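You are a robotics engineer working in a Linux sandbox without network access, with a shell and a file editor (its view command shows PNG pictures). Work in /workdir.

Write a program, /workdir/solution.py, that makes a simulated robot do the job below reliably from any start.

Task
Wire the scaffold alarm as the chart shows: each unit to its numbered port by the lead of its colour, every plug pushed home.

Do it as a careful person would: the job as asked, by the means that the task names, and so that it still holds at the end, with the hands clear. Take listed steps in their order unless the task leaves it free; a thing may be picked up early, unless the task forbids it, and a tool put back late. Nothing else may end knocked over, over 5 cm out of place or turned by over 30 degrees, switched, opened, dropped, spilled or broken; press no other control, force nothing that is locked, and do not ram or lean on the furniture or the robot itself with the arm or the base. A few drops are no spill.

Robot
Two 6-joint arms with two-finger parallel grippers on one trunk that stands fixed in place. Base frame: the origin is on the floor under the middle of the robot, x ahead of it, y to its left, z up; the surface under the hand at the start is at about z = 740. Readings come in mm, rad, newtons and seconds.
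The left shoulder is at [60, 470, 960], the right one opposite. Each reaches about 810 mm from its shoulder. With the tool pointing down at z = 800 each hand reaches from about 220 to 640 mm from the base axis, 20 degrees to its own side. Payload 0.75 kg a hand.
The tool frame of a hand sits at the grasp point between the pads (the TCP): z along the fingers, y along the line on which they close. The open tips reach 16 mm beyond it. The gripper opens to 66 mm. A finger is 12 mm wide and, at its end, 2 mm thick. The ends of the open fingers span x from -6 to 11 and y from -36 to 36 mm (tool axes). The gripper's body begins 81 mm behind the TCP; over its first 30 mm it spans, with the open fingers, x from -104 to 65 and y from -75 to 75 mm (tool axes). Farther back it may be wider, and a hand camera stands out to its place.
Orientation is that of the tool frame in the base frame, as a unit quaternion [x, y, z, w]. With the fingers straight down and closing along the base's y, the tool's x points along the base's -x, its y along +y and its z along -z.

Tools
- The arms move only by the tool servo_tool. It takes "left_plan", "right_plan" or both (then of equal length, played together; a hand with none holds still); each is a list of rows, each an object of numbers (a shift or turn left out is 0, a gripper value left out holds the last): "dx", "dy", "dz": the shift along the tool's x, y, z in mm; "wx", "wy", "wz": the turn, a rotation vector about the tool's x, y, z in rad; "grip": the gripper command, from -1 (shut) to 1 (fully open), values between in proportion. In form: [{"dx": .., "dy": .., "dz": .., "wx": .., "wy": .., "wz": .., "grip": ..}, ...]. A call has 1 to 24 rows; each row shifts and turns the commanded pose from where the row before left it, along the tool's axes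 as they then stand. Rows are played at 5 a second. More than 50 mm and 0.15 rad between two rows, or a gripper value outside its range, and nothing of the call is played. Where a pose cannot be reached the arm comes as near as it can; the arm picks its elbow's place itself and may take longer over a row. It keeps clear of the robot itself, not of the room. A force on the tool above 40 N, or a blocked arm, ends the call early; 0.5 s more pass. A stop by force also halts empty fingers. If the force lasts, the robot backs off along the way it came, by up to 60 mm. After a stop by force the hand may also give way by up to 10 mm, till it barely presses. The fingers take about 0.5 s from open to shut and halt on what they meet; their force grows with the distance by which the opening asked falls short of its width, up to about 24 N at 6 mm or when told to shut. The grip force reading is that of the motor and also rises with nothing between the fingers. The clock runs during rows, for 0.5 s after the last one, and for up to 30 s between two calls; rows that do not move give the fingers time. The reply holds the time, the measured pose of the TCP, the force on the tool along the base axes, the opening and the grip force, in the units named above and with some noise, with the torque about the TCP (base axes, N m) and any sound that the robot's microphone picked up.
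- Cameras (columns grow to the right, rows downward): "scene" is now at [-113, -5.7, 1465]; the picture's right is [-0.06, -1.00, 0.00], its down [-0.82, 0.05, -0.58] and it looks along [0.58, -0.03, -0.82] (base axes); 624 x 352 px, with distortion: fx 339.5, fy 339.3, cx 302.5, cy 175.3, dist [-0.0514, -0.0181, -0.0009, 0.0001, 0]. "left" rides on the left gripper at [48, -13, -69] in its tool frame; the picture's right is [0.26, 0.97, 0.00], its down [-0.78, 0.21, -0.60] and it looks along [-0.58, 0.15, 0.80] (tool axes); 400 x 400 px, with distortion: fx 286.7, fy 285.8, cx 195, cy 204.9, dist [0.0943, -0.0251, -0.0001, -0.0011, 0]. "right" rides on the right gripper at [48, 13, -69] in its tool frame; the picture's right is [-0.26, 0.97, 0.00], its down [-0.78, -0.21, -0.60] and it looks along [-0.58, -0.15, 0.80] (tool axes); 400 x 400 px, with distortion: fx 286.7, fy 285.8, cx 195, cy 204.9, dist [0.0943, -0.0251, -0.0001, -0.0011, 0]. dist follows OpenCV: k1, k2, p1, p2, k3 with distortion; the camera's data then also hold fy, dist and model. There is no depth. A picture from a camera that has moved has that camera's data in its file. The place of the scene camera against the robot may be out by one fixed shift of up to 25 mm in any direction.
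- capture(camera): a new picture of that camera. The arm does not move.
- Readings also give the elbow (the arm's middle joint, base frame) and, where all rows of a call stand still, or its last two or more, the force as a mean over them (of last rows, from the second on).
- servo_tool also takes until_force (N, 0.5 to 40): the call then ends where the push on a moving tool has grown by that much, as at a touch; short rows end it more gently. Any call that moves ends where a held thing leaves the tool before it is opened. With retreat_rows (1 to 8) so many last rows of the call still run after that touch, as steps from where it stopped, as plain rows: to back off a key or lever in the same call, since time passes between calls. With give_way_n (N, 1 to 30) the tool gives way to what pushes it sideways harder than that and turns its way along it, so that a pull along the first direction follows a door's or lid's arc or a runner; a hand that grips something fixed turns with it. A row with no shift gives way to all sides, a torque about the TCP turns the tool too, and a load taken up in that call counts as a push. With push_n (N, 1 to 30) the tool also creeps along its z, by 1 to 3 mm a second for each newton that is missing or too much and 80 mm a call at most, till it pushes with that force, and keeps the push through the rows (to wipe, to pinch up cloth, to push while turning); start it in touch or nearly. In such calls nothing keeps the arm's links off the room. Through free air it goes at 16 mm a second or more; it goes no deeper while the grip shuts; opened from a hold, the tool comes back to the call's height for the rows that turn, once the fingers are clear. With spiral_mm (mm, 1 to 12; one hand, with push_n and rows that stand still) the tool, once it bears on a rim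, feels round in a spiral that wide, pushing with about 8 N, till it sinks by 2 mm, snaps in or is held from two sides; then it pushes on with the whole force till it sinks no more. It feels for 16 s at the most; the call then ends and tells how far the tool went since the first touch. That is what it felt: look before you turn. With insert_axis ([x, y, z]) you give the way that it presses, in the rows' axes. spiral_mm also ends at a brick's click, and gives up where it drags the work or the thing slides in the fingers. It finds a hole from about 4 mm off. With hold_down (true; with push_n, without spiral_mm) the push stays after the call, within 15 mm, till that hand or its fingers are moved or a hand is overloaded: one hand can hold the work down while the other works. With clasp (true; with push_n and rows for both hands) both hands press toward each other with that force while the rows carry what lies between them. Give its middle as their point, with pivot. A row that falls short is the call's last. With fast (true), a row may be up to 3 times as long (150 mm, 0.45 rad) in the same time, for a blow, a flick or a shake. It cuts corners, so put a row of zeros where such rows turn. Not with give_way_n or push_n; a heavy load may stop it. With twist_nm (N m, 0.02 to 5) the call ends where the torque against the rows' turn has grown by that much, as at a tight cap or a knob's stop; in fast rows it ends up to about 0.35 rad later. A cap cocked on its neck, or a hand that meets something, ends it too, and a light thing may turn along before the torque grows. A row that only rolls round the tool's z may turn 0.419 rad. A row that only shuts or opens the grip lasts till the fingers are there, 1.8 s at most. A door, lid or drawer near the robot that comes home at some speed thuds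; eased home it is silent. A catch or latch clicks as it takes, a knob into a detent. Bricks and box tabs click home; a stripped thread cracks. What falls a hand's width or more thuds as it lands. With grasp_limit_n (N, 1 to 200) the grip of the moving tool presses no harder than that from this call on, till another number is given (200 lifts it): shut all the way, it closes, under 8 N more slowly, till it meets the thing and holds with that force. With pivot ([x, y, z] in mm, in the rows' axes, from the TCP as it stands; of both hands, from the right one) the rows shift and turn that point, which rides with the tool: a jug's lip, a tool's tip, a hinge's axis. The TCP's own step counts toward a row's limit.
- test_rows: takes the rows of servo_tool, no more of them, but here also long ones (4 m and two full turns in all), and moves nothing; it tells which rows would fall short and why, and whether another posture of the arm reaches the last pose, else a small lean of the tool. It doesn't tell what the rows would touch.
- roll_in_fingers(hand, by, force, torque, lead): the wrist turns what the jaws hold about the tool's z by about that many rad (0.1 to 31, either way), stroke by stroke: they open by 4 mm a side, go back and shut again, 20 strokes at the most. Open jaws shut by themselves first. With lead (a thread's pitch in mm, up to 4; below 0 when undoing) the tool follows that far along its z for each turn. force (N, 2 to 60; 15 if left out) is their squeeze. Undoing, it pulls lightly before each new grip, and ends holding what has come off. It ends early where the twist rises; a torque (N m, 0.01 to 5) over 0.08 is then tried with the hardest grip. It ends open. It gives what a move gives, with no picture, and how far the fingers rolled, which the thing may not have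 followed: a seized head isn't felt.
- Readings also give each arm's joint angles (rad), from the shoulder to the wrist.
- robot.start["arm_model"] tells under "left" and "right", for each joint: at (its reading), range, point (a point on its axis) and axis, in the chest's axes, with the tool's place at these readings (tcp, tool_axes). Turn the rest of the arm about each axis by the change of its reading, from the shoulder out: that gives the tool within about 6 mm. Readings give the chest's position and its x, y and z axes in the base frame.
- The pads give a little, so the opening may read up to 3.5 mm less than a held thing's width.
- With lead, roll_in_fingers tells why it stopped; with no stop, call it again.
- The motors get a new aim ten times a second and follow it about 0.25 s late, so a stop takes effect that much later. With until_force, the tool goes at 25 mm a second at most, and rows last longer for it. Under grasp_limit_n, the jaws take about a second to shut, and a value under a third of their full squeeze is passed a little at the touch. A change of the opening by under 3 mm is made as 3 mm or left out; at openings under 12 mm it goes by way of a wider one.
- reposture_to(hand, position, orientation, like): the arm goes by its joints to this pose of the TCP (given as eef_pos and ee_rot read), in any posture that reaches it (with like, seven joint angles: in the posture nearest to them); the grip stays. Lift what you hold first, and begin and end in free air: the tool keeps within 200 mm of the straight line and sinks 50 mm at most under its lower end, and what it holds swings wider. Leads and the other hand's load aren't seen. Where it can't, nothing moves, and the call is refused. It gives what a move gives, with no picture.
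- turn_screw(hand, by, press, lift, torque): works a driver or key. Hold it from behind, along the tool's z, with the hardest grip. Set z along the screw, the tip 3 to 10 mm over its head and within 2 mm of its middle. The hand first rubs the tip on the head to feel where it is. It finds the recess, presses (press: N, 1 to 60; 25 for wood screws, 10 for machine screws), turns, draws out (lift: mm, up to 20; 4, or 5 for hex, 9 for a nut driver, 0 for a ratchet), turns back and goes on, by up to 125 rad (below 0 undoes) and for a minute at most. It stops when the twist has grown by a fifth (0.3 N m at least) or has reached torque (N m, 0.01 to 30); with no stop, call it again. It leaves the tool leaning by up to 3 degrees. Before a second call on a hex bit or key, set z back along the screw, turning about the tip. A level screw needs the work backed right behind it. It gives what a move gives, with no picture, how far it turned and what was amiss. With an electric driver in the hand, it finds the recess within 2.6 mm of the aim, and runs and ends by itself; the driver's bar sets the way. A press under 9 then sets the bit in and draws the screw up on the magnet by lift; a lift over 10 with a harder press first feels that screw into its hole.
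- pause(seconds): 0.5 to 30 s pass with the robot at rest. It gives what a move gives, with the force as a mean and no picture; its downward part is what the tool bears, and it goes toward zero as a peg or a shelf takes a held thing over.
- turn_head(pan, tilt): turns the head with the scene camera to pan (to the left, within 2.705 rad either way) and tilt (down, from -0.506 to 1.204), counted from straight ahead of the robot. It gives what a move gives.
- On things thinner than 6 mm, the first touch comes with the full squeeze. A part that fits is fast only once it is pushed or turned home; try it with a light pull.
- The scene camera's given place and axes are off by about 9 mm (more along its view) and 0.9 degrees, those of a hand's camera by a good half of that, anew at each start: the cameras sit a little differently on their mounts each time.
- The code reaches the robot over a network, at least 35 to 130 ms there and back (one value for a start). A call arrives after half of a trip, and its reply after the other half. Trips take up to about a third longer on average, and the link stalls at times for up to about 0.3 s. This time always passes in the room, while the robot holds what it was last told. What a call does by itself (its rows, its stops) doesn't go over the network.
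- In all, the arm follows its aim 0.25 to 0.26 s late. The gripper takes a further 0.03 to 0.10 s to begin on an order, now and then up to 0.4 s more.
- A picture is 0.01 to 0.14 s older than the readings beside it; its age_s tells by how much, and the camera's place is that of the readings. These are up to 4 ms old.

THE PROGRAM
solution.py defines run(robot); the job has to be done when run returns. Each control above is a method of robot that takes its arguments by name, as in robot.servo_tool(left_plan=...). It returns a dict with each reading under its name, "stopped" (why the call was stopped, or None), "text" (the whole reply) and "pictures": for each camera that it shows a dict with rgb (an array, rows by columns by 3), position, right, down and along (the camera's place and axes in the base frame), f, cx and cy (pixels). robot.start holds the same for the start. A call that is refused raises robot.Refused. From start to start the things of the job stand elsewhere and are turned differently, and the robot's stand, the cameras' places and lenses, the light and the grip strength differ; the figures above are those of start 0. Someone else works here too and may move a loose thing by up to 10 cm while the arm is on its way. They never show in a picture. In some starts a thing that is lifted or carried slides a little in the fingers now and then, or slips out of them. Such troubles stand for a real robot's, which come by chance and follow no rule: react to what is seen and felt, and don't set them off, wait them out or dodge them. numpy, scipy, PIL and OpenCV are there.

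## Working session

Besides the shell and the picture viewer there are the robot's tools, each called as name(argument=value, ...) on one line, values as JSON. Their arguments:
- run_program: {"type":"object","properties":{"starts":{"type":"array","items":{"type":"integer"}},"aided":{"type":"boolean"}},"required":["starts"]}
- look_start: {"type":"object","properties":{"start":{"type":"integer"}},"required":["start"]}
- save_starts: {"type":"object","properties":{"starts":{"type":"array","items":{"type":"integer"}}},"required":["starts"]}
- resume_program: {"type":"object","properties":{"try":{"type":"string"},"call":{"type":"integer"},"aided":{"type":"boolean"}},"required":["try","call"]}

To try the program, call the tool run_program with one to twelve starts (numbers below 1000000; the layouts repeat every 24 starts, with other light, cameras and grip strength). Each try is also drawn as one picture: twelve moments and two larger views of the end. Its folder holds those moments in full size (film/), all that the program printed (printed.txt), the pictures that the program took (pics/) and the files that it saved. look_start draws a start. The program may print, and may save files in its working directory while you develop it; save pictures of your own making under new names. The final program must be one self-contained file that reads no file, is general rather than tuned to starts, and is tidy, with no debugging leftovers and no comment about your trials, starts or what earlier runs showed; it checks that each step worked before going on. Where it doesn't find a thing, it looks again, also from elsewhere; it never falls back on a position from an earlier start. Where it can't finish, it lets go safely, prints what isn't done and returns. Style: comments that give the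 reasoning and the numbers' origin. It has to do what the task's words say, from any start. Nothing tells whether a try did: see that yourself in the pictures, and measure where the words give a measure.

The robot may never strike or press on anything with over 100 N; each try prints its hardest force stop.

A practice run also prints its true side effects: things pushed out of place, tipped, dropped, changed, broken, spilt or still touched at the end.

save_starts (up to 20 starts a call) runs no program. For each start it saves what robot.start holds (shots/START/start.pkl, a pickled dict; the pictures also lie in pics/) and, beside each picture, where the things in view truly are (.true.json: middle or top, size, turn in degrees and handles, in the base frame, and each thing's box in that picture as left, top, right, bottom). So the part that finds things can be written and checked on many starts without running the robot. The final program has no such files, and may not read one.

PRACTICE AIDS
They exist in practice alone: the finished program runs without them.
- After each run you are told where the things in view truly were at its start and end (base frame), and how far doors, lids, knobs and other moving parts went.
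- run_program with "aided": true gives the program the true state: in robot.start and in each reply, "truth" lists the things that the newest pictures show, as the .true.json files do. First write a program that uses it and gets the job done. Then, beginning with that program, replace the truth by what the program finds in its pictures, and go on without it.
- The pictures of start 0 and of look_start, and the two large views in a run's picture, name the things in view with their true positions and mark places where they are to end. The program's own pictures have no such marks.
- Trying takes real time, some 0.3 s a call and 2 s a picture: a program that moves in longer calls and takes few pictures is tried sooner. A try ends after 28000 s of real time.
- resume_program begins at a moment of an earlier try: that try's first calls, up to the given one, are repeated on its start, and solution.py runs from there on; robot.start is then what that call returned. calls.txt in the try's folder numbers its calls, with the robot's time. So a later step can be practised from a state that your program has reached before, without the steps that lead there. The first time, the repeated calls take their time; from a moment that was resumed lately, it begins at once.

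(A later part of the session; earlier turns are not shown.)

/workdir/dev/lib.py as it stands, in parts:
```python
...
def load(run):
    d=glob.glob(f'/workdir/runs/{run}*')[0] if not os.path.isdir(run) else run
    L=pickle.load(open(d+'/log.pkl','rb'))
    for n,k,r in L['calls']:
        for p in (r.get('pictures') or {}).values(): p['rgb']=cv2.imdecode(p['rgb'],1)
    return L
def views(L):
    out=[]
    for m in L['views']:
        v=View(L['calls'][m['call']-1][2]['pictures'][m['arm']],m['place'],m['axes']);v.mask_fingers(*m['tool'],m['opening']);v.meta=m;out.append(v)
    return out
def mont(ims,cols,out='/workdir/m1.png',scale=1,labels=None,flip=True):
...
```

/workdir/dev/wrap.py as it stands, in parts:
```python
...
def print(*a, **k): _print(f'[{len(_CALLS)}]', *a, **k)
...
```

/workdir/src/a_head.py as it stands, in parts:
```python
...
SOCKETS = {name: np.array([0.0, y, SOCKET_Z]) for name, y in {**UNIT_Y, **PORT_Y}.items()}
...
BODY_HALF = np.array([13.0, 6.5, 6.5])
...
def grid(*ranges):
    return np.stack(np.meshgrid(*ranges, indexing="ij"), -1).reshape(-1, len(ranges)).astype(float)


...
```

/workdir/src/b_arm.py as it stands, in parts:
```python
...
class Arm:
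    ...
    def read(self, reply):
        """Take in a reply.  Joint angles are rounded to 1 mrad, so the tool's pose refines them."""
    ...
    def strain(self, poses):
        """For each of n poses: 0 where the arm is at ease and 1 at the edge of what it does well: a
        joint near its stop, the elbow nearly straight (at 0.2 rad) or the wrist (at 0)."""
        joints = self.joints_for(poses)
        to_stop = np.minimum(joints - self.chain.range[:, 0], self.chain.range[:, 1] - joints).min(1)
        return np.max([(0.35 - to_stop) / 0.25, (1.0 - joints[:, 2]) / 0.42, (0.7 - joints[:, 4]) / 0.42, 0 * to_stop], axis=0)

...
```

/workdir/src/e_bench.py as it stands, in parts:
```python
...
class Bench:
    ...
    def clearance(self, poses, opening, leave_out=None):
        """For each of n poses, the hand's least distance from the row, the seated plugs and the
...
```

```bash
cd /workdir && cat src/c_row.py src/d_plugs.py
```

```text
# ---------------------------------------------------------------------------------------------
# The row of units, and calibration on its sockets

def row_paint(pitch):
    """Points spread over the row's front and the table before it, with the colour of each."""
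    patches = [(0, y - UNIT_HALF, y + UNIT_HALF, BOARD_TOP, UNIT_BOX_TOP, UNIT_PAINT[name])
               for name, y in UNIT_Y.items()]
    patches += [(0, -HUB_HALF, HUB_HALF, BOARD_TOP, HUB_TOP, (210, 205, 195)),
                (-4, -BOARD_HALF, BOARD_HALF, 0, BOARD_TOP, (150, 115, 70)),
                (15, UNIT_Y["BEACON"] - 16, UNIT_Y["BEACON"] + 16, 74, 106, (230, 120, 15))]
    points, colours = [], []
    for x, y0, y1, z0, z1, colour in patches:
        spread = [np.linspace(a, b, 2 * max(1, round((b - a) / pitch)) + 1)[1::2] for a, b in ((y0, y1), (z0, z1))]
        points.append(grid([x], *spread))
        colours.append(np.tile(colour, (len(points[-1]), 1)))
    points.append(grid([-14, -28], np.arange(-BOARD_HALF, BOARD_HALF, 2 * pitch), [0]))
    colours.append(np.full((len(points[-1]), 3), 150))
    return np.vstack(points), np.vstack(colours)


def paint_match(view, pitch, blur):
    """A function that rates placings of row_paint's points by correlating their colours with the
    picture's.  Logarithms with each channel's mean taken off ignore exposure and colour cast."""
    points, colours = row_paint(pitch)
    wanted = np.log(colours + 20.0).astype(np.float32)
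    image = np.log(cv2.GaussianBlur(view.rgb, (0, 0), blur) + 20)

    def match(placed):
        pixels = view.pixels(placed)
        weight = sample(view.clear, pixels)[..., None]
        count = weight.sum(1, keepdims=True) + 1e-3
        seen = sample(image, pixels)
        seen = (seen - (seen * weight).sum(1, keepdims=True) / count) * weight
        model = (wanted - (wanted * weight).sum(1, keepdims=True) / count) * weight
        agreement = (seen * model).sum((1, 2)) / np.sqrt((seen ** 2).sum((1, 2)) * (model ** 2).sum((1, 2)) + 1e-3)
        # A handful of points can match anything.
        return agreement * (count / (count + 0.05 * len(points))).ravel()

    return points, match


def find_row(view, table_z):
    """The row's x, y and yaw in the base frame from a head-camera picture, and how well it fits."""
    def rate(points, match):
        def score(tries):
            origins = np.column_stack([tries[:, :2], np.full(len(tries), table_z)])
            return match(points @ frame(tries[:, 2]).transpose(0, 2, 1) + origins[:, None])
        return score

    # Anywhere within the arms' reach, and facing the robot.
    tries = grid(np.arange(340, 780, 16), np.arange(-272, 273, 16), np.arange(-0.36, 0.37, 0.06))
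    coarse = rate(*paint_match(view, 22, 2.5))
    values = np.concatenate([coarse(part) for part in np.array_split(tries, 12)])
    return climb(rate(*paint_match(view, 9, 1.0)), tries[values.argmax()], [10, 10, 0.03])


def align_row(view):
    """Shift and turn a hand's view till the row's paint matches it; gives how well it then does.
    The spreads allow for the errors of the head camera (35 mm) and of the wrist (6 degrees)."""
    def moves(tries):
        return Rotation.from_rotvec(tries[:, 3:]).as_matrix(), view.place + tries[:, :3]

    best = np.zeros(6)
    doubt = np.array([25, 25, 15, 0.06, 0.06, 0.06])
    for pitch, blur, spread, count in ((13, 6.0, doubt, 1500), (6, 2.0, doubt / 5, 300)):
        points, match = paint_match(view, pitch, blur)

        def score(tries):
            turns, places = moves(tries)
            return match((points - places[:, None]) @ turns + view.place) - 0.004 * ((tries / doubt) ** 2).sum(1)

        best, quality = climb(score, best, spread, 8, count)
    turns, places = moves(best[None])
    view.place, view.axes = places[0], turns[0] @ view.axes
    return quality


def socket_response(view, socket, reach, step=0.4):
    """How much each point of the face within reach of a socket looks like one: a hole 6.5 mm
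    wide that is darker than every quarter of the ring round it."""
    half, rim = int(reach / step), int(5.6 / step)
    offsets = np.arange(-half - rim, half + rim + 1) * step
    pixels = view.pixels((socket + grid([0], offsets, offsets)).reshape(len(offsets), -1, 3))
    grey = sample(view.rgb.mean(2), pixels)
    a, b = np.meshgrid(*[np.arange(-rim, rim + 1) * step] * 2)
    radius = np.hypot(a, b)
    ring = (radius > 3.7) & (radius < 5.5)

    def mean(image, kernel):
        return cv2.filter2D(image, -1, np.float32(kernel / kernel.sum()))[rim:-rim, rim:-rim]

    hole = mean(grey, radius < 2.8)
    quarters = np.array([mean(grey, ring & (np.abs(across) <= along))
                         for along, across in ((a, b), (-a, b), (b, a), (-b, a))])
    around = (quarters.min(0) + quarters.mean(0)) / 2
    response = (around - hole) / (around + hole + 20)
    return np.where((quarters.min(0) > hole) & (mean(sample(view.clear, pixels), radius < 5.5) > 0.97), response, 0)


def find_sockets(view, names, reach, step=0.4):
    """The pixels of those named sockets that show.  One shift, of up to reach, is sought for all
    of them together, so that a digit or a letter can't pass for a hole."""
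    responses = {}
    for name in names:
        way = SOCKETS[name] - view.place
        distance = np.linalg.norm(way)
        pixel = view.pixels(SOCKETS[name])
        # Farther off or more aslant, a hole is under 3 pixels wide.
        if way[0] / distance ** 2 > 1 / 550 and way[0] > 0.4 * distance and np.all((pixel > 0) & (pixel < view.size)):
            responses[name] = socket_response(view, SOCKETS[name], reach, step)
    if not responses:
        return {}
    slack = np.ones((2 * int(2.5 / step) + 1,) * 2, np.uint8)
    total = sum(cv2.dilate(r, slack) + 0.3 * r for r in responses.values())
    near = np.zeros(total.shape, np.uint8)
    near[np.unravel_index(total.argmax(), total.shape)] = 1
    near = cv2.dilate(near, slack, iterations=2)
    found = {}
    for name, response in responses.items():
        i, j = np.unravel_index((response * near).argmax(), response.shape)
        patch = response[max(i - 1, 0):i + 2, max(j - 1, 0):j + 2]
        if patch.shape == (3, 3) and patch.min() > 0 and patch.max() == patch[1, 1] > 0.17:
            # The top of a parabola through the peak and its neighbours.
            fine = [(line[2] - line[0]) / (2 * (2 * line[1] - line[0] - line[2]) + 1e-9) for line in (patch[:, 1], patch[1])]
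            shift = (np.array([i, j]) + fine - len(response) // 2) * step
            found[name] = view.pixels(SOCKETS[name] + np.r_[0, shift])
    return found


class Calibration:
    """The row's place in the base frame and, for each arm, the constant errors of its six joint
    readings and of its camera's mount: fitted together to all sightings of sockets so far."""

    # The task's figures: the wrist is out by degrees, the big joints by millimetres at the hand,
    # a hand camera by 5 mm and half a degree.
    ARM_DOUBT = [0.015] * 3 + [0.05] * 3 + [5.0] * 3 + [0.006] * 3
    DOUBT = np.array([30.0, 30.0, 2.0, 0.03] + ARM_DOUBT + ARM_DOUBT)

    def __init__(self, table_z):
        self.prior = np.zeros(len(self.DOUBT))
        self.prior[2] = table_z
        self.values = self.prior.copy()
        self.sightings = []

    def set_row(self, x, y, yaw):
        self.prior[[0, 1, 3]] = self.values[[0, 1, 3]] = x, y, yaw

    def site(self):
        return self.values[:3], turn(Z * self.values[3])

    def of(self, arm):
        """The joint errors and the camera's shift and turn of one arm."""
        own = self.values[4 + 12 * arm.index:][:12]
        return own[:6], own[6:9], own[9:]

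    def add(self, arm, joints, view, sockets):
        if sockets:
            local = view.rays(list(sockets.values())) @ view.axes
            self.sightings.append((arm, joints, np.array([SOCKETS[name] for name in sockets]), local[:, :2]))
            for _ in range(6):
                if self.improve() < 0.01:
                    break

    def improve(self):
        """One Gauss-Newton step; a sighting is good to about 0.4 pixels, 0.0014 rad."""
        normal = np.diag(self.DOUBT ** -2.0)
        slope = normal @ (self.values - self.prior)
        origin, site = self.site()
        misses = []
        for arm, joints, points, seen in self.sightings:
            place, axes, jacobian = arm.chain.forward(joints + self.of(arm)[0])
            eye, view = arm.camera_on(place, axes)
            levers = points @ site.T
            world = levers + origin
            local = (world - eye) @ view
            # How each point moves against the camera, in base axes, with each unknown.
            motion = np.zeros((len(points), len(self.values), 3))
            first = 4 + 12 * arm.index
            motion[:, :3] = np.eye(3)
            motion[:, 3] = np.cross(Z, levers)
            motion[:, first:first + 6] = -jacobian[:3].T - np.cross(jacobian[3:].T, (world - place)[:, None])
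            motion[:, first + 6:first + 9] = -axes.T
            motion[:, first + 9:first + 12] = -np.cross(axes.T, (world - eye)[:, None])
            motion = motion @ view
            flat = local[:, :2] / local[:, 2:]
            rates = (motion[..., :2] - motion[..., 2:] * flat[:, None]) / local[:, 2, None, None] / 0.0014
            miss = (flat - seen) / 0.0014
            # Outliers count less, judged against their own picture: a new one may be far off as a whole.
            size = np.linalg.norm(miss, axis=1)
            weight = 1 / np.maximum(1, size / 1.5) / np.maximum(1, size / (3 * np.median(size) + 3))
            normal += np.einsum("n,nai,nbi->ab", weight, rates, rates)
            slope += np.einsum("n,nai,ni->a", weight, rates, miss)
            misses.append(size)
        step = np.linalg.solve(normal, slope)
        self.values -= step
        self.miss = 0.4 * np.median(np.concatenate(misses))
        return np.abs(step / self.DOUBT).max()



# ---------------------------------------------------------------------------------------------
# Plugs in the hand cameras' pictures

# Hue, its tolerance (degrees) and saturation of the coloured plastics, with the table taken as grey.
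HUES = {"red": (1, 11, 1.0), "orange": (21, 11, 0.95), "yellow": (50, 16, 0.85),
        "green": (136, 32, 0.55), "blue": (221, 24, 0.75), "purple": (274, 24, 0.45)}

# The body's twelve edges: the axis each runs along, and the signs of the two faces that meet in it.
EDGE_SIGNS = np.array([np.roll([0, a, b], k) for k in range(3) for a in (-1, 1) for b in (-1, 1)], float)
EDGE_WAYS = 1 - np.abs(EDGE_SIGNS)
EDGE_ROUNDING = 1.5
# A plug in clear view scores 0.75 or more; bends of cord and shadows reach 0.6.
LEAST_LIKENESS = 0.62


def paint_maps(view):
    """For each lead's colour, how much each pixel looks like it, from 0 to 1."""
    pixels = view.pixels(grid(np.arange(-250, -10, 5), np.arange(-540, 541, 5), [0]))
    table = sample(view.rgb, pixels)[sample(view.clear, pixels) > 0.99]
    grey = np.median(table if len(table) > 30 else view.rgb[view.clear > 0.99], axis=0)
    red, green, blue = np.moveaxis(cv2.GaussianBlur(view.rgb, (0, 0), 0.6) / grey, -1, 0)
    a, b, light = red - (green + blue) / 2, (green - blue) * 0.866, (red + green + blue) / 3
    hue, saturation = np.arctan2(b, a), np.hypot(a, b) / (light + 0.1)
    maps = {name: np.minimum(saturation / full, 1) * np.exp(-(wrap(hue - np.radians(own)) / np.radians(width)) ** 4)
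            for name, (own, width, full) in HUES.items()}
    # White plastic is 1.0 to 1.6 times as bright as the table, black 0.15 to 0.45 times, and the
    # shade round any plug 0.55 to 0.8 times.
    maps["white"] = np.clip((light - 0.8) / 0.55, 0, 1) * np.clip(2 - saturation / 0.17, 0, 1)
    maps["black"] = np.clip((0.68 - np.maximum(np.maximum(red, green), blue)) / 0.27, 0, 1) * np.clip(2 - saturation / 0.3, 0, 1)
    maps["light"] = maps["white"] - maps["black"]
    return {name: np.float32(image) for name, image in maps.items()}


def unit(vectors):
    return vectors / (np.linalg.norm(vectors, axis=-1, keepdims=True) + 1e-9)


def plug_likeness(view, colour, places, axes):
    """How well plugs of that colour at n places and axes explain the picture: about 1 at best.
    The colour should fill the body and end at its outline, and the boot should be dark."""
    count = len(places)
    eye = ((view.place - places)[:, None] @ axes)
    pixel = np.linalg.norm(eye, axis=-1).mean() / view.focal[0]
    # The outline is probed from both sides, near for sharpness and farther off for reach.
    offsets = np.array([-1, 1])[:, None] * (max(0.6, 1.2 * pixel) + np.array([0, 1.5]))

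    def look(image, points):
        pixels = view.pixels(points.reshape(count, -1, 3) @ axes.transpose(0, 2, 1) + places[:, None])
        return sample(image, pixels).reshape(points.shape[:-1]), sample(view.clear, pixels).reshape(points.shape[:-1])

    def mean(values, seen, weights):
        """A weighted mean in which what is hidden counts as half right."""
        weights = np.broadcast_to(weights, values.shape)
        return ((values * seen + 0.35 * (1 - seen)) * weights).reshape(count, -1).sum(1) / (weights.reshape(count, -1).sum(1) + 1e-6)

    def contrast(image, points, outward, weights):
        values, seen = look(image, points[..., None, None, :] + outward[..., None, None, :] * offsets[..., None])
        return mean(values[..., 0, :] - values[..., 1, :], seen.min(-2), weights[..., None])

    core = BODY_HALF - EDGE_ROUNDING
    middles, lengths = EDGE_SIGNS * core, EDGE_WAYS @ core
    sight = unit(eye - middles)
    across = np.cross(EDGE_WAYS, sight)
    outward = unit(across) * np.sign((across * EDGE_SIGNS).sum(-1, keepdims=True))
    # An edge is on the outline when just one of its faces is turned to the camera.
    on_outline = (sight * EDGE_SIGNS > 0).sum(-1) == 1
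    points = (middles + outward * EDGE_ROUNDING)[:, :, None] + (EDGE_WAYS * core)[:, None] * np.linspace(-0.9, 0.9, 5)[:, None]
    weights = on_outline * lengths * np.linalg.norm(across, axis=-1)
    outline = contrast(view.paint[colour], points, outward[:, :, None], weights[..., None])
    inside = np.broadcast_to(grid([-5, 0, 5, 9], [-3, 3], [-1, 4]), (count, 16, 3))
    filling = mean(*look(view.paint[colour], inside), 1.0)

    def shown(along):
        """How far points on the axis are clear of the body, which hides its farther end."""
        slope = np.abs(eye[:, :, 1:]).max(-1) / np.maximum((along - eye[:, :, 0]) * np.sign(along), 1e-3)
        return np.clip((slope * (np.abs(along) - BODY_HALF[0]) - 4.5) / 2, 0.02, 1)

    def brightness(along):
        spine = np.broadcast_to(np.outer(along, X), (count, len(along), 3))
        values, seen = look(view.paint["light"], spine)
        return (values * seen * shown(along)).sum(1) / (shown(along).sum(1) + 0.5)

    # The dark boot and the bright pin tell the ends apart.
    along = np.linspace(BOOT_END + 1.5, -BODY_HALF[0] - 2, 4)
    radii = np.interp(along, [BOOT_END, -BODY_HALF[0]], BOOT_RADII[::-1])
    sides = unit(np.cross(X, eye))[:, None] * np.array([-1, 1])[:, None]
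    points = np.outer(along, X)[:, None] + sides * radii[:, None, None]
    boot = contrast(view.paint["black"], points, sides, shown(along)[..., None])
    ends = brightness(np.linspace(BODY_HALF[0] + 2, PIN_TIP - 2, 3)) - brightness(along)
    return 0.65 * outline + 0.15 * filling + 0.15 * boot + 0.12 * ends


class Plug:
    """A plug as last seen: the middle of its body, its axes (x towards the pin) and the likeness."""

    def __init__(self, colour, place, axes, likeness):
        self.colour, self.place, self.axes, self.likeness = colour, place, axes, likeness
        self.yaw = np.arctan2(axes[1, 0], axes[0, 0])


def lying(values):
    """Places and axes of plugs from x, y, yaw, pitch, roll and their clearance over the table."""
    axes = frame(values[:, 2]) @ Rotation.from_euler("YX", values[:, 3:5] * [-1, 1]).as_matrix()
    height = np.abs(axes[:, 2]) @ (BODY_HALF - EDGE_ROUNDING) + EDGE_ROUNDING + np.abs(values[:, 5])
    return np.column_stack([values[:, :2], height]), axes


def fit_lying(view, colour, spot):
    """The plug that best explains the picture near spot.  Most lie flat; a cord under one lifts
    or tips it, which is only believed where it fits clearly better."""
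    def score(values):
        return plug_likeness(view, colour, *lying(values)) - np.abs(values[:, 3:]) @ [0.08, 0.04, 0.006]

    near = np.arange(-6, 7, 4)
    tries = grid(spot[0] + near, spot[1] + near, np.arange(0, 6.28, 0.35), [0], [0], [0])
    values = score(tries)
    if values.max() < 0.3:
        return None
    # The body looks the same from both ends, so both ways round are tried.
    other_way = np.cos(tries[:, 2] - tries[values.argmax(), 2]) < 0
    best, _ = max((climb(score, tries[start], [2.5, 2.5, 0.15, 0.05, 0.1, 0.5], 6, 120)
                   for start in (values.argmax(), (values * other_way).argmax())), key=lambda fit: fit[1])
    places, axes = lying(best[None])
    return Plug(colour, places[0], axes[0], plug_likeness(view, colour, places, axes)[0])


def sight_range(view):
    """How far off plugs are told well: seen from 33 degrees above, and 9 pixels wide."""
    return min(1.85 * view.place[2], 410.0)


def find_lying(view, colour):
    """The plugs of that colour that lie on the table within sight."""
    pitch, farthest = 1.5, sight_range(view)
    xs, ys = np.arange(-300, 80, pitch), view.place[1] + np.arange(-0.85 * farthest, 0.85 * farthest, pitch)
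    points = grid(xs, ys, [7]).reshape(len(xs), -1, 3)
    pixels = view.pixels(points)
    flat = sample(view.paint[colour], pixels)

    def opened(width):
        return cv2.morphologyEx(flat, cv2.MORPH_OPEN, cv2.getStructuringElement(cv2.MORPH_ELLIPSE, (int(width / pitch) | 1,) * 2))

    # What is wider than a cord and narrower than two bodies, and isn't on the row's board.
    blobs = cv2.GaussianBlur((opened(8) - opened(30)) * sample(view.clear, pixels), (0, 0), 4 / pitch)
    blobs[(np.linalg.norm(points - view.place, axis=-1) > farthest)
          | ((points[..., 0] > -8) & (np.abs(points[..., 1]) < BOARD_HALF))] = 0
    found = []
    for _ in range(5):
        peak = np.unravel_index(blobs.argmax(), blobs.shape)
        if blobs[peak] < 0.25:
            break
        plug = fit_lying(view, colour, points[peak])
        blobs[np.linalg.norm(points - points[peak], axis=-1) < 14] = 0
        if plug and plug.likeness > LEAST_LIKENESS:
            found.append(plug)
    # Two plugs of one lead never overlap; a poorer fit beside a better one is the same plug.
    return [plug for plug in found if not any(other.likeness > plug.likeness and np.linalg.norm(plug.place - other.place) < 27
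                                              for other in found)]
```

```bash
cd /workdir && cat src/e_bench.py src/f_plan.py src/g_job.py dev/t5.py
```

```text
# ---------------------------------------------------------------------------------------------
# What is on the table, and the room that it leaves for a hand

def finger_points(opening):
    """Points on the outer edges of both fingers, in tool axes from the grip point."""
    back, across, side = grid([0, 6, 12, 19, 27, 37, 50, 68, 86], [0, 0.5, 1], [-1, 1]).T
    x = (-2 - 0.39 * back) * (1 - across) + (8 + 0.3 * back) * across
    return np.column_stack([x, side * (opening / 2 + np.minimum(1.5 + 0.38 * back, 27)), 16.5 - back]) - GRIP_POINT


# The rest of the hand: the fingers' rail, the camera, the motor and the wrist.
PALM_POINTS = np.vstack([grid([-37, -6, 25], np.linspace(-75, 75, 9), [-72, -104]), grid([42, 65], [-25, 25], [-68, -92]),
                         grid([-104, -80, -55], [-30, 0, 30], [-90, -135]), grid([-40, 40], [-40, 40], [-135, -190])]) - GRIP_POINT

# Boxes, each by its lowest and highest corner.
ROW_BOXES = [[(-4, -BOARD_HALF, -50), (80, BOARD_HALF, BOARD_TOP)], [(0, -HUB_HALF, 0), (80, HUB_HALF, HUB_TOP)]]
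ROW_BOXES += [[(x, y - UNIT_HALF, 0), (60, y + UNIT_HALF, top)]
              for name, y in UNIT_Y.items() for x, top in ((0, UNIT_BOX_TOP), UNIT_TOP[name])]

# The robot keeps a hand off the plate that carries its arms: as test_rows tells, off all that is
# behind this x of the base frame and under this height over the table.
PLATE_X, PLATE_TOP = 180.0, 110.0


def seated_box(socket):
    return [SOCKETS[socket] + [BOOT_END - BODY_HALF[0], -7.5, -7.5], SOCKETS[socket] + [0, 7.5, 7.5]]


def corners(box):
    return np.where(grid([0, 1], [0, 1], [0, 1]) > 0, box[1], box[0])


class Bench:
    """Which sockets are filled and where the loose plugs were last seen."""

    def __init__(self, calibration):
        self.calibration = calibration
        self.seated = set()
        self.loose = {colour: [] for colour in CHART}

    def open_sockets(self, colour):
        return [socket for socket in CHART[colour] if socket not in self.seated]

    def clearance(self, poses, opening, leave_out=None):
        """For each of n poses, the hand's least distance from the row, the seated plugs and the
        robot's plate, and that of its palm from the table."""
        axes = hand_axes(poses[:, 3], poses[:, 4], poses[:, 5])
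        points = np.float32(np.vstack([PALM_POINTS, finger_points(opening)]) @ axes.transpose(0, 2, 1) + poses[:, None, :3])
        origin, site = self.calibration.site()
        least = np.minimum(points[:, :len(PALM_POINTS), 2].min(1) - 8,
                           np.maximum(points @ site[0] + origin[0] - PLATE_X, points[..., 2] - PLATE_TOP).min(1))
        lowest, highest = points.min(1), points.max(1)
        for low, high in np.float32(ROW_BOXES + [seated_box(socket) for socket in self.seated - {leave_out}]):
            near = np.all((highest > low - 15) & (lowest < high + 15), axis=1)
            beyond = np.maximum(low - points[near], points[near] - high)
            distance = np.linalg.norm(np.maximum(beyond, 0), axis=-1) + np.minimum(beyond.max(-1), 0)
            least[near] = np.minimum(least[near], distance.min(1))
        return np.minimum(least, 15.0)

    def crowding(self, poses, opening):
        """A cost for passing close: infinite under 3 mm, which is twice what a hand is placed to."""
        room = self.clearance(poses, opening)
        return np.where(room < 3, np.inf, (np.maximum(9 - room, 0) / 8) ** 2)

    def take_in(self, view):
        """Update the loose plugs from a view: forget those that it should show, add those it does."""
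        for socket in self.seated:
            view.hide(corners(seated_box(socket)))
        body = corners([-BODY_HALF, BODY_HALF])
        for colour, known in self.loose.items():
            wanted = len(self.open_sockets(colour))
            if not wanted:
                continue
            found = find_lying(view, colour)
            for plug in known:
                same = [other for other in found if np.linalg.norm(other.place - plug.place) < 27]
                in_sight = np.linalg.norm(plug.place - view.place) < 0.85 * sight_range(view)
                if in_sight and view.shows(plug.place + body @ plug.axes.T) > 0.9:
                    continue
                # A glimpse from afar or past a finger doesn't replace a better sight.
                if all(other.likeness < plug.likeness - 0.1 for other in same):
                    found = [other for other in found if other not in same] + [plug]
            self.loose[colour] = sorted(found, key=lambda plug: -plug.likeness)[:wanted]


# ---------------------------------------------------------------------------------------------
# Choosing poses

# The fingers' opening on the way, when coming down over a plug (4 mm to spare on each side) and
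# when letting go.
WAY_OPENING, GRASP_OPENING, RELEASE_OPENING = 36.0, 21.0, 22.0
# A plug stays level, so the hand has one tilt from the table to the socket.  Under 12 degrees the
# fingers lean against the row, over 40 the camera meets the table.
TILTS = np.radians([12, 16, 20, 24, 28, 32, 36, 40])


def grasp_poses(places, yaws, tilts, rolls, gap=0.0):
    """Poses with the fingers astride plugs that lie at places, and their tips gap over the table."""
    angles = np.column_stack(np.broadcast_arrays(yaws, tilts, rolls))
    tips = finger_points(GRASP_OPENING)[:6] @ hand_axes(*angles.T).transpose(0, 2, 1)
    up = frame(angles[:, 0], 0.0, angles[:, 2])[:, :, 2]
    rise = (gap - tips[..., 2].min(1) - np.asarray(places)[..., 2]) / up[:, 2]
    return np.column_stack([places + up * rise[:, None], angles])


def hover_poses(grasps):
    """Above and behind grasps, where the camera sees the plug well under the fingertips."""
    heading = frame(grasps[:, 3])[:, :, 0]
    return grasps + np.column_stack([52 * Z - 18 * heading, np.zeros((len(grasps), 3))])


def grasp_options(arm, bench, place, yaw, tilts):
    """The poses for taking a plug with each of these tilts and with several rolls, and their costs.
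    A rolled hand gets past the row or the robot's plate but holds the plug less deeply."""
    tilt, roll = grid(tilts, np.radians([0, -8, 8, -16, 16, -24, 24, -32, 32, -40, 40])).T
    poses = grasp_poses(place, yaw, tilt, roll)
    costs = arm.effort(poses) + 0.3 * arm.effort(hover_poses(poses)) + (roll / 0.3) ** 2 + ((tilt - 0.38) / 0.6) ** 2
    able = np.isfinite(costs)
    costs[able] += bench.crowding(poses[able], GRASP_OPENING)
    return poses, costs


def insert_options(arm, bench, socket, tilts):
    """For each tilt, the best roll about the plug's axis for pushing it into socket, and its cost."""
    tilt, roll = grid(tilts, np.radians(np.arange(-48, 49, 6))).T
    home = np.column_stack([np.tile(SOCKETS[socket] - X * BODY_HALF[0], (len(tilt), 1)), 0 * tilt, tilt, roll])
    # Under a push, the commanded pose lies some 25 mm beyond the true one.
    costs = np.max([arm.effort(shifted(home, X * along)) for along in (-35, 0, 12)], axis=0) + (roll / 0.9) ** 2
    able = np.isfinite(costs)
    costs[able] += bench.crowding(home[able], RELEASE_OPENING)
    costs = costs.reshape(len(tilts), -1)
    return roll[costs.argmin(1)], costs.min(1)


def way_to(arm, bench, goal, height, opening, leave_out=None):
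    """Poses that lead to goal at this height or over it, clear of things and within the arm's
    reach; None if there are none.  Ways that go higher, that turn farther from the row or that
    tilt the hand less meanwhile are tried in that order of extra effort."""
    start, goal = arm.pose(), arm.unwound(goal)
    ends = np.array([start, goal])
    room = min(7.0, bench.clearance(ends, opening, leave_out).min() - 1)
    ways = grid([0, 15, 35, 70, 120], [0, 55, 80, 110], [0, 0.2, 0.4])
    for rise, back, upright in ways[np.argsort(ways @ [1.0, 0.4, 120.0])]:
        raised = np.maximum(ends, [-np.inf, -np.inf, height + rise, -np.inf, -np.inf, -np.inf])
        drawn = raised - [0, 0, 0, 0, upright, 0]
        if back:
            drawn[:, 0] = np.minimum(drawn[:, 0], -back)
        poses, last = [], start
        for pose in (raised[0], drawn[0], drawn[1], raised[1]):
            if min(np.abs((pose - other) * [1, 1, 1, 100, 100, 100]).max() for other in (last, goal)) > 3:
                poses.append(pose)
                last = pose
        route = arm.route(poses + [goal], 20.0)
        if arm.strain(route).max() < 1.2 and bench.clearance(route, opening, leave_out).min() > room:
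            return poses + [goal]
    return None


# ---------------------------------------------------------------------------------------------
# The job

TABLE_Z = 740.0

# Poses for the left hand (the right one's are mirrored).  The first looks at the units from a safe
# height; the others see sockets from many sides, which is what tells the wrist's errors apart.
CALIBRATION_POSES = [(-170, 290, 190, 0, 0.2, 0), (-120, 350, 120, -0.6, 0.35, 0), (-95, 285, 75, 0, 0.35, 0),
                     (-120, 190, 130, 0.65, 0.35, 0), (-95, 100, 70, 0, 0.45, 0), (-100, 10, 80, 0, 0.45, -0.2),
                     (-120, 170, 115, -0.8, 0.35, 0)]
# Looking along the row from 170 mm up, a picture shows the table's whole depth and 200 mm of its length.
SWEEP_POSES = [(-140, y, 170, -np.pi / 2, 0, 0) for y in (130, 280, 430, 590)]


class Job:
    def __init__(self, robot):
        self.robot = robot
        self.calibration = Calibration(TABLE_Z)
        self.bench = Bench(self.calibration)
        self.arms = [Arm(robot, index, self.calibration) for index in (0, 1)]
        self.busy = None
        self.held = None
        self.failures = {socket: 0 for socket in SOCKETS}

    # -- getting about

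    def park(self, arm):
        """Put a hand up in front of its shoulder, out of the head camera's view of the row."""
        origin, site = self.calibration.site()
        pose = np.r_[(np.array([300, 400 * arm.side, TABLE_Z + 260]) - origin) @ site, 0, 0, 0]
        arm.move(*(self.busy and way_to(arm, self.bench, pose, 130, arm.opening) or [pose]), step=45)
        self.busy = None

    def travel(self, arm, goal, height, opening=None, step=40.0):
        """Only one arm is over the table at a time."""
        if self.busy not in (None, arm):
            self.park(self.busy)
        self.busy = arm
        way = way_to(arm, self.bench, goal, height, max(arm.opening, opening or 0))
        if way is None:
            raise Failed(f"no clear way for the {arm.name} hand")
        arm.move(*way, step=step, opening=opening)

    def visit(self, arm, pose):
        """Take the open hand to about this pose, given for the left one; False if it can't go there."""
        pose = arm.easiest(np.multiply(pose, [1, arm.side, 1, arm.side, 1, arm.side]),
                           np.arange(0, 150, 20), np.arange(-0.3, 0.31, 0.1), np.arange(0, 0.5, 0.1))
        if pose is not None:
            self.travel(arm, pose, 70, 66.0)
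        return pose is not None

    # -- looking

    def locate_row(self):
        for arm in self.arms:
            self.park(arm)
        for pan, tilt in ((0.0, 0.85), (0.3, 0.75), (-0.3, 0.75), (0.0, 1.0)):
            self.robot.turn_head(pan=pan, tilt=tilt)
            row, quality = find_row(View(self.robot.capture(camera="scene")["pictures"]["scene"]), TABLE_Z)
            print('row', row, quality)  #dbg
            if quality > 0.5:
                return self.calibration.set_row(*row)
        raise Failed("the row of units was not found")

    def calibrate(self, arm):
        counted = 0
        for pose in CALIBRATION_POSES:
            if self.visit(arm, pose):
                view = arm.look()
                if counted < 2 and align_row(view) < 0.45:
                    continue
                sockets = find_sockets(view, SOCKETS, 12)
                self.calibration.add(arm, arm.joints, view, sockets)
                counted += len(sockets)
        print('calibrated', arm.name, counted, round(self.calibration.miss, 2), self.calibration.values[:4], np.concatenate(self.calibration.of(arm)) * ([1e3] * 6 + [1] * 3 + [1e3] * 3))  #dbg
        if counted < 10 or self.calibration.miss > 0.8:
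            raise Failed(f"the {arm.name} arm could not be calibrated")

    def observe(self, arm):
        view = arm.look()
        view.paint = paint_maps(view)
        self.bench.take_in(view)
        return view

    def sweep(self, arm):
        for pose in SWEEP_POSES:
            if self.visit(arm, pose):
                self.observe(arm)
        print('swept', {c: [(p.place[:2].round().tolist(), round(np.degrees(p.yaw)), round(float(p.likeness), 2)) for p in ps] for c, ps in self.bench.loose.items() if self.bench.open_sockets(c)})  #dbg

    # -- planning

    def direct_options(self, place, yaw, socket):
        """Ways to take a plug to socket in one grasp, the easiest first: cost, arm, grasp and roll."""
        options = []
        for arm in self.arms:
            poses, costs = grasp_options(arm, self.bench, place, yaw, TILTS)
            rolls, insert_costs = (np.repeat(values, len(poses) // len(TILTS)) for values in insert_options(arm, self.bench, socket, TILTS))
            options += [option for option in zip(costs + insert_costs, [arm] * len(poses), poses, rolls) if np.isfinite(option[0])]
        return sorted(options, key=lambda option: option[0])

    # -- handling

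    def hover(self, arm, plug, grasp):
        """Look at a plug from just above a grasp, and give it as it lies now."""
        self.travel(arm, hover_poses(grasp[None])[0], 65, WAY_OPENING)
        self.observe(arm)
        for seen in self.bench.loose[plug.colour]:
            if seen is not plug and np.linalg.norm(seen.place - plug.place) < 60:
                return seen
        self.bench.loose[plug.colour] = [other for other in self.bench.loose[plug.colour] if other is not plug]
        raise Failed(f"the {plug.colour} plug is no longer where it was")

    def pick(self, arm, plug, grasp):
        down = grasp_poses(plug.place, plug.yaw, *grasp[4:])[0]
        arm.move(shifted(down, 30 * Z), opening=GRASP_OPENING, step=20)
        arm.move(shifted(down, 16 * Z), step=8)
        free = arm.force()[2]
        for gap in (8, 3.5, 0.5, -1.5):
            arm.move(shifted(down, gap * Z), step=8, free=gap > 5)
            off = arm.pose()[:3] - down[:3]
            print('   down', gap, (off @ frame(plug.yaw)).round(1), round(arm.force()[2] - free))  #dbg
            if off[2] > gap + 1 and arm.force()[2] > free + 6:
                arm.relax()
                break
        if off[2] > 8:
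            raise Failed(f"the fingers didn't get down beside the {plug.colour} plug")
        self.bench.loose[plug.colour].remove(plug)
        arm.grip(0.0)
        place, axes = arm.tool()
        self.held = Plug(plug.colour, (plug.place - place) @ axes * [1, 0, 1], turn(Y * -arm.pose()[4]).T @ FINGERS_DOWN, 0)
        print('   width', arm.opening, 'held', self.held.place, self.held.axes[:, 0], 'F', arm.force().round())  #dbg
        arm.look()  #dbg
        if not 10 < arm.opening < 17.5:
            raise Failed(f"the fingers didn't close on the {plug.colour} plug")

    def pin_pose(self, socket, roll, depth, aside=(0, 0)):
        """The pose that puts the held plug square to socket, its pin that deep in it."""
        along = self.held.axes[:, 0]
        axes = hand_axes(0.0, np.arctan2(along[2], -along[0]), roll)
        axes = turn(np.cross(axes @ along, X)) @ axes
        pin = self.held.place + along * PIN_TIP
        return np.r_[SOCKETS[socket] + np.r_[depth, aside] - axes @ (pin - GRIP_POINT), hand_angles(axes)]

    def pin_place(self, arm, socket):
        place, axes = arm.tool()
        return place + axes @ (self.held.place + self.held.axes[:, 0] * PIN_TIP) - SOCKETS[socket]

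    def push(self, arm, socket, roll, aside):
        """Push the pin in along its axis.  Each joint is aimed past its place by what the wanted
        force bends it, for a soft arm merely sent ahead would push aslant.  True once it is home."""
        for depth in (-12, -6, -2):
            arm.move(self.pin_pose(socket, roll, depth, aside), step=8)
            print('   near', depth, self.pin_place(arm, socket).round(1))  #dbg
        lag = arm.joints_for(self.pin_pose(socket, roll, -2, aside)[None])[0] - arm.aim
        free = arm.force()  #dbg
        site = self.calibration.site()[1]
        home = False
        for depth, force, least in ((2, 0, -9), (4, 3, -9), (5, 7, 1.5), (6, 11, 2), (7, 15, 2.5), (8, 19, 2.5), (9, 23, 2.5), (9, 27, 2.5), (9, 31, 2.5)):
            joints = arm.joints_for(self.pin_pose(socket, roll, depth, aside)[None])[0]
            _, axes, jacobian = arm.chain.forward(joints + self.calibration.of(arm)[0])
            push = site[:, 0] * force
            torques = np.r_[push, np.cross(axes @ self.held.place, push)] @ jacobian / 1000
            arm.play([joints - lag + torques * Arm.SOFTNESS / 1000])
            print('   push', depth, force, self.pin_place(arm, socket).round(1), (arm.force() - free).round(), 'SNAP' * ("snap" in arm.reply["text"]))  #dbg
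            if home:
                return True
            home = "snap" in arm.reply["text"]
            if not home and self.pin_place(arm, socket)[0] < least:
                return False
        return home

    def insert(self, arm, socket, roll):
        self.travel(arm, self.pin_pose(socket, roll, -24), 55, step=30)
        print('   carried', arm.opening, self.pin_place(arm, socket).round(1))  #dbg
        arm.look()  #dbg
        for aside in ((0, 0), (0, 2.4), (0, -2.4), (2.4, 0), (-2.4, 0)):
            if self.push(arm, socket, roll, aside):
                break
            arm.look()  #dbg
            arm.move(self.pin_pose(socket, roll, -20), step=10, free=False)
            arm.look()  #dbg
        else:
            raise Failed(f"the {self.held.colour} plug didn't go into {socket}")
        arm.relax()
        arm.look()  #dbg
        arm.grip(RELEASE_OPENING)
        self.held = None
        self.bench.seated.add(socket)
        pose = arm.pose()
        up = frame(0.0, 0.0, pose[5])[:, 2]
        arm.move(shifted(pose, 20 * up - 8 * X), shifted(pose, 20 * up - 40 * X + 20 * Z), step=15)
        arm.look()  #dbg

    def let_go(self):
        """After a failure: lay down what is held, open, and lift the hand off the table."""
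        arm = self.busy
        if arm is None:
            return
        pose = arm.pose()
        if self.held and pose[2] > 16:
            pose[0] = min(pose[0], -70)
            arm.move(pose, np.r_[pose[:2], 11, pose[3:5], 0], step=15, free=False)
        self.held = None
        arm.grip(RELEASE_OPENING)
        arm.move(shifted(arm.pose(), 45 * Z), step=20)

    def next_task(self):
        """The plug to do next and its socket.  A lead's second end follows its first; else leads
        nearer the row go first, so that none is carried over another."""
        tasks = []
        for colour, (unit_socket, port) in CHART.items():
            side = np.sign(UNIT_Y[unit_socket])
            sockets = self.bench.open_sockets(colour)
            plugs = sorted(self.bench.loose[colour], key=lambda plug: -side * plug.place[1])
            if sockets and len(plugs) == len(sockets) and self.failures[sockets[-1]] < 3:
                # The side that is farther from the hub goes first, while the ports leave it room to roll.
                later = side * self.calibration.values[1] > 0
                cost = 1000 * later + 500 * len(sockets) - np.mean([plug.place[0] for plug in plugs])
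                tasks.append((cost, plugs[-1], sockets[-1]))
        return min(tasks, key=lambda task: task[0])[1:] if tasks else None

    def connect(self, plug, socket):
        for _ in range(3):
            options = self.direct_options(plug.place, plug.yaw, socket)
            if not options:
                raise Failed(f"the {plug.colour} plug is out of reach")
            cost, arm, grasp, roll = options[0]
            print('PLUG', plug.colour, socket, plug.place.round(), round(np.degrees(plug.yaw)), round(float(plug.likeness), 2), arm.name, 'cost', round(cost, 2), 'tilt, roll', np.degrees(grasp[4:]).round(), round(np.degrees(roll)))  #dbg
            seen = self.hover(arm, plug, grasp)
            still = np.linalg.norm(seen.place - plug.place) < 7 and abs(wrap(seen.yaw - plug.yaw)) < 0.2
            plug = seen
            if still:
                break
        print('   seen', plug.place.round(1), round(np.degrees(plug.yaw)), round(float(plug.likeness), 2), plug.axes[2].round(2))  #dbg
        self.pick(arm, plug, grasp)
        self.insert(arm, socket, roll)

    def wire(self):
        self.locate_row()
        order = self.arms if self.calibration.values[1] > 0 else self.arms[::-1]
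        for arm in order:
            self.calibrate(arm)
            self.sweep(arm)
        sweeps = 0
        while len(self.bench.seated) < len(SOCKETS) and sweeps < 6:
            task = self.next_task()
            if task is None:
                sweeps += 1
                self.sweep(self.arms[sweeps % 2])
                continue
            try:
                self.connect(*task)
            except Failed as failure:
                print(failure)
                self.failures[task[1]] += 1
                self.let_go()
                if len(self.bench.loose[task[0].colour]) < len(self.bench.open_sockets(task[0].colour)):
                    self.sweep(self.busy)
        self.park(self.busy)
        print('missing', set(SOCKETS) - self.bench.seated)  #dbg


def run(robot):
    Job(robot).wire()
exec(open('dev/lib.py').read())
for r in sys.argv[1:]:
    L=load('010_start'+r);V=views(L)
    class Rb: start=L['start']
    job=Job(Rb);job.calibration.values=L['views'][-1]['cal'];t=time.time()
    for i in list(range(7,11))+list(range(22,26)):
        v=V[i];v.paint=paint_maps(v);job.bench.take_in(v)
    print('start',r,job.calibration.values[:4],time.time()-t)
    while (task:=job.next_task()):
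        p,s=task;t=time.time();o=job.direct_options(p.place,p.yaw,s)
        print(p.colour,s,p.place.round(),round(np.degrees(p.yaw)),round(float(p.likeness),2),*([o[0][1].name,round(o[0][0],2),np.degrees(o[0][2][4:]).round(),round(np.degrees(o[0][3]))] if o else ['NONE']),round(time.time()-t,2))
        if o:
            _,a,g,roll=o[0];a.joints=a.joints_for(g[None])[0]
            pl,ax=a.tool();job.held=Plug(p.colour,(p.place-pl)@ax*[1,0,1],turn(Y*-a.pose()[4]).T@FINGERS_DOWN,0)
            w=way_to(a,job.bench,job.pin_pose(s,roll,-24),55,13)
            if w is None or len(w)>3: print('    way',None if w is None else np.array(w).round(1).tolist())
            assert abs((ax@job.held.axes)[:,0]@frame(p.yaw)[:,0]-1)<1e-3,(ax@job.held.axes)
        job.bench.seated.add(s);job.bench.loose[p.colour].remove(p)
    print('left',set(SOCKETS)-job.bench.seated)
```

View /workdir/start0/pics/000_scene.png

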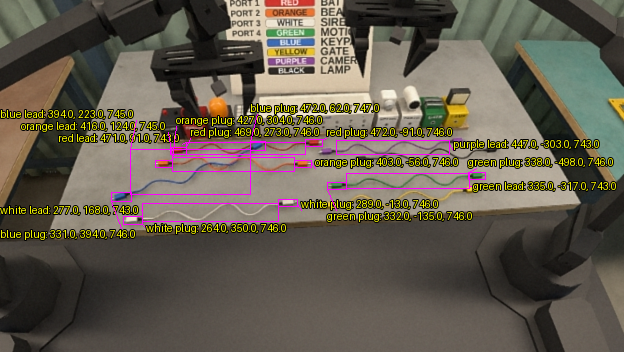

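```bash
cd /workdir && time python3 dev/t5.py 42 47 16 28 30 39 2>&1 | cut -c1-170 | grep -E "start|NONE|way|left \{|left set"
```

```text
start 42 [449.45 -97.64 737.14   0.01] 15.360023021697998
purple CAMERA [ -67. -422.    7.] -96 1.0 NONE 0.05
    way [[-135.7, -365.4, 70.0, -1.5, 0.4, -0.0], [-135.7, -365.4, 70.0, -1.5, 0.2, -0.0], [-46.0, -386.2, 70.0, -0.0, 0.2, 0.5], [-46.0, -386.2, 70.0, -0.0, 0.4, 0.5], [
    way [[-210.5, -411.6, 55.0, -1.6, 0.4, -0.3], [-210.5, -411.6, 55.0, -1.6, 0.2, -0.3], [-46.0, -322.3, 55.0, -0.0, 0.2, 0.5], [-46.0, -322.3, 55.0, -0.0, 0.4, 0.5], [
left set()
start 47 [448.94  98.81 738.76   0.  ] 19.895705699920654
purple CAMERA [ -37. -394.    7.] -89 0.97 NONE 0.04
    way [[-111.9, 401.6, 55.0, 1.7, 0.4, 0.0], [-111.9, 401.6, 55.0, 1.7, 0.2, 0.0], [-46.0, 386.1, 55.0, 0.0, 0.2, -0.5], [-46.0, 386.1, 55.0, 0.0, 0.4, -0.5], [-46.0, 3
left set()
start 16 [551.3   -5.51 740.2   -0.01] 21.31759762763977
purple CAMERA [ -39. -435.    8.] -94 0.96 NONE 0.09
green port 4 [ -30. -139.    9.] 80 0.8 NONE 0.1
left set()
start 28 [501.32 -53.85 738.9   -0.01] 20.342000246047974
    way None
purple CAMERA [ -53. -335.    7.] -88 1.01 NONE 0.05
left set()
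start 30 [495.86 -50.73 739.46  -0.  ] 17.578165769577026
purple CAMERA [ -36. -441.    7.] -89 1.07 NONE 0.05
left {'SIREN', 'port 3'}
start 39 [503.49  54.98 740.61   0.01] 12.739153861999512
purple CAMERA [ -51. -429.    7.] -92 1.0 NONE 0.04
left set()
real	1m58.525s
user	1m33.578s
sys	0m1.407s
```

```bash
cd /workdir && cat > dev/t6.py <<'E'
exec(open('dev/lib.py').read())
L=load('010_start28')
class Rb: start=L['start']
job=Job(Rb);job.calibration.values=L['views'][-1]['cal']
a=job.arms[1]
for s in ('CAMERA','GATE','MOTION'):
    tilt, roll = grid(TILTS, np.radians([-24,0,24])).T
    home = np.column_stack([np.tile(SOCKETS[s] - X * BODY_HALF[0], (len(tilt), 1)), 0 * tilt, tilt, roll])
    print(s); print(job.bench.clearance(home,22).reshape(8,3).T); print(a.strain(home).reshape(8,3).T)
V=views(L)
mont([v.rgb for v in V[15:22]],4)
E
python3 dev/t6.py
```

```text
CAMERA
[[-6.64 -3.36 -0.02  0.84  0.51  0.21 -0.05 -0.27]
 [-2.65 -1.07  0.3   0.84  0.51  0.21 -0.05 -0.27]
 [-6.64 -3.36 -0.02  0.84  0.51  0.21 -0.05 -0.27]]
[[0.   0.   0.   0.   0.   0.   0.   0.  ]
 [0.23 0.45 0.66 0.85 1.   1.06 1.01 0.87]
 [0.45 0.67 0.88 1.04 1.13 1.09 0.95 1.21]]
GATE
[[-12.89  -7.64  -1.41   2.71   5.14   5.21   4.95   4.73]
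 [  0.     0.     0.     4.27   5.51   5.21   4.95   4.73]
 [ -1.64   1.64   4.98   5.84   5.51   5.21   4.95   4.73]]
[[0.   0.   0.   0.07 0.16 0.21 0.22 0.18]
 [0.37 0.61 0.85 1.07 1.25 1.3  1.18 0.96]
 [0.3  0.5  0.68 0.82 0.89 0.88 0.77 0.59]]
MOTION
[[ -1.64   1.48   4.98   5.84   5.51   5.21   4.95   4.73]
 [  0.     0.     0.     4.27   5.51   5.21   4.95   4.73]
 [-12.89  -7.64  -1.41   2.71   5.14   5.21   4.95   4.73]]
[[0.   0.   0.   0.   0.   0.   0.   0.  ]
 [0.03 0.24 0.43 0.59 0.72 0.79 0.79 0.71]
 [0.54 0.78 1.02 1.23 1.37 1.32 1.84 0.89]]
```

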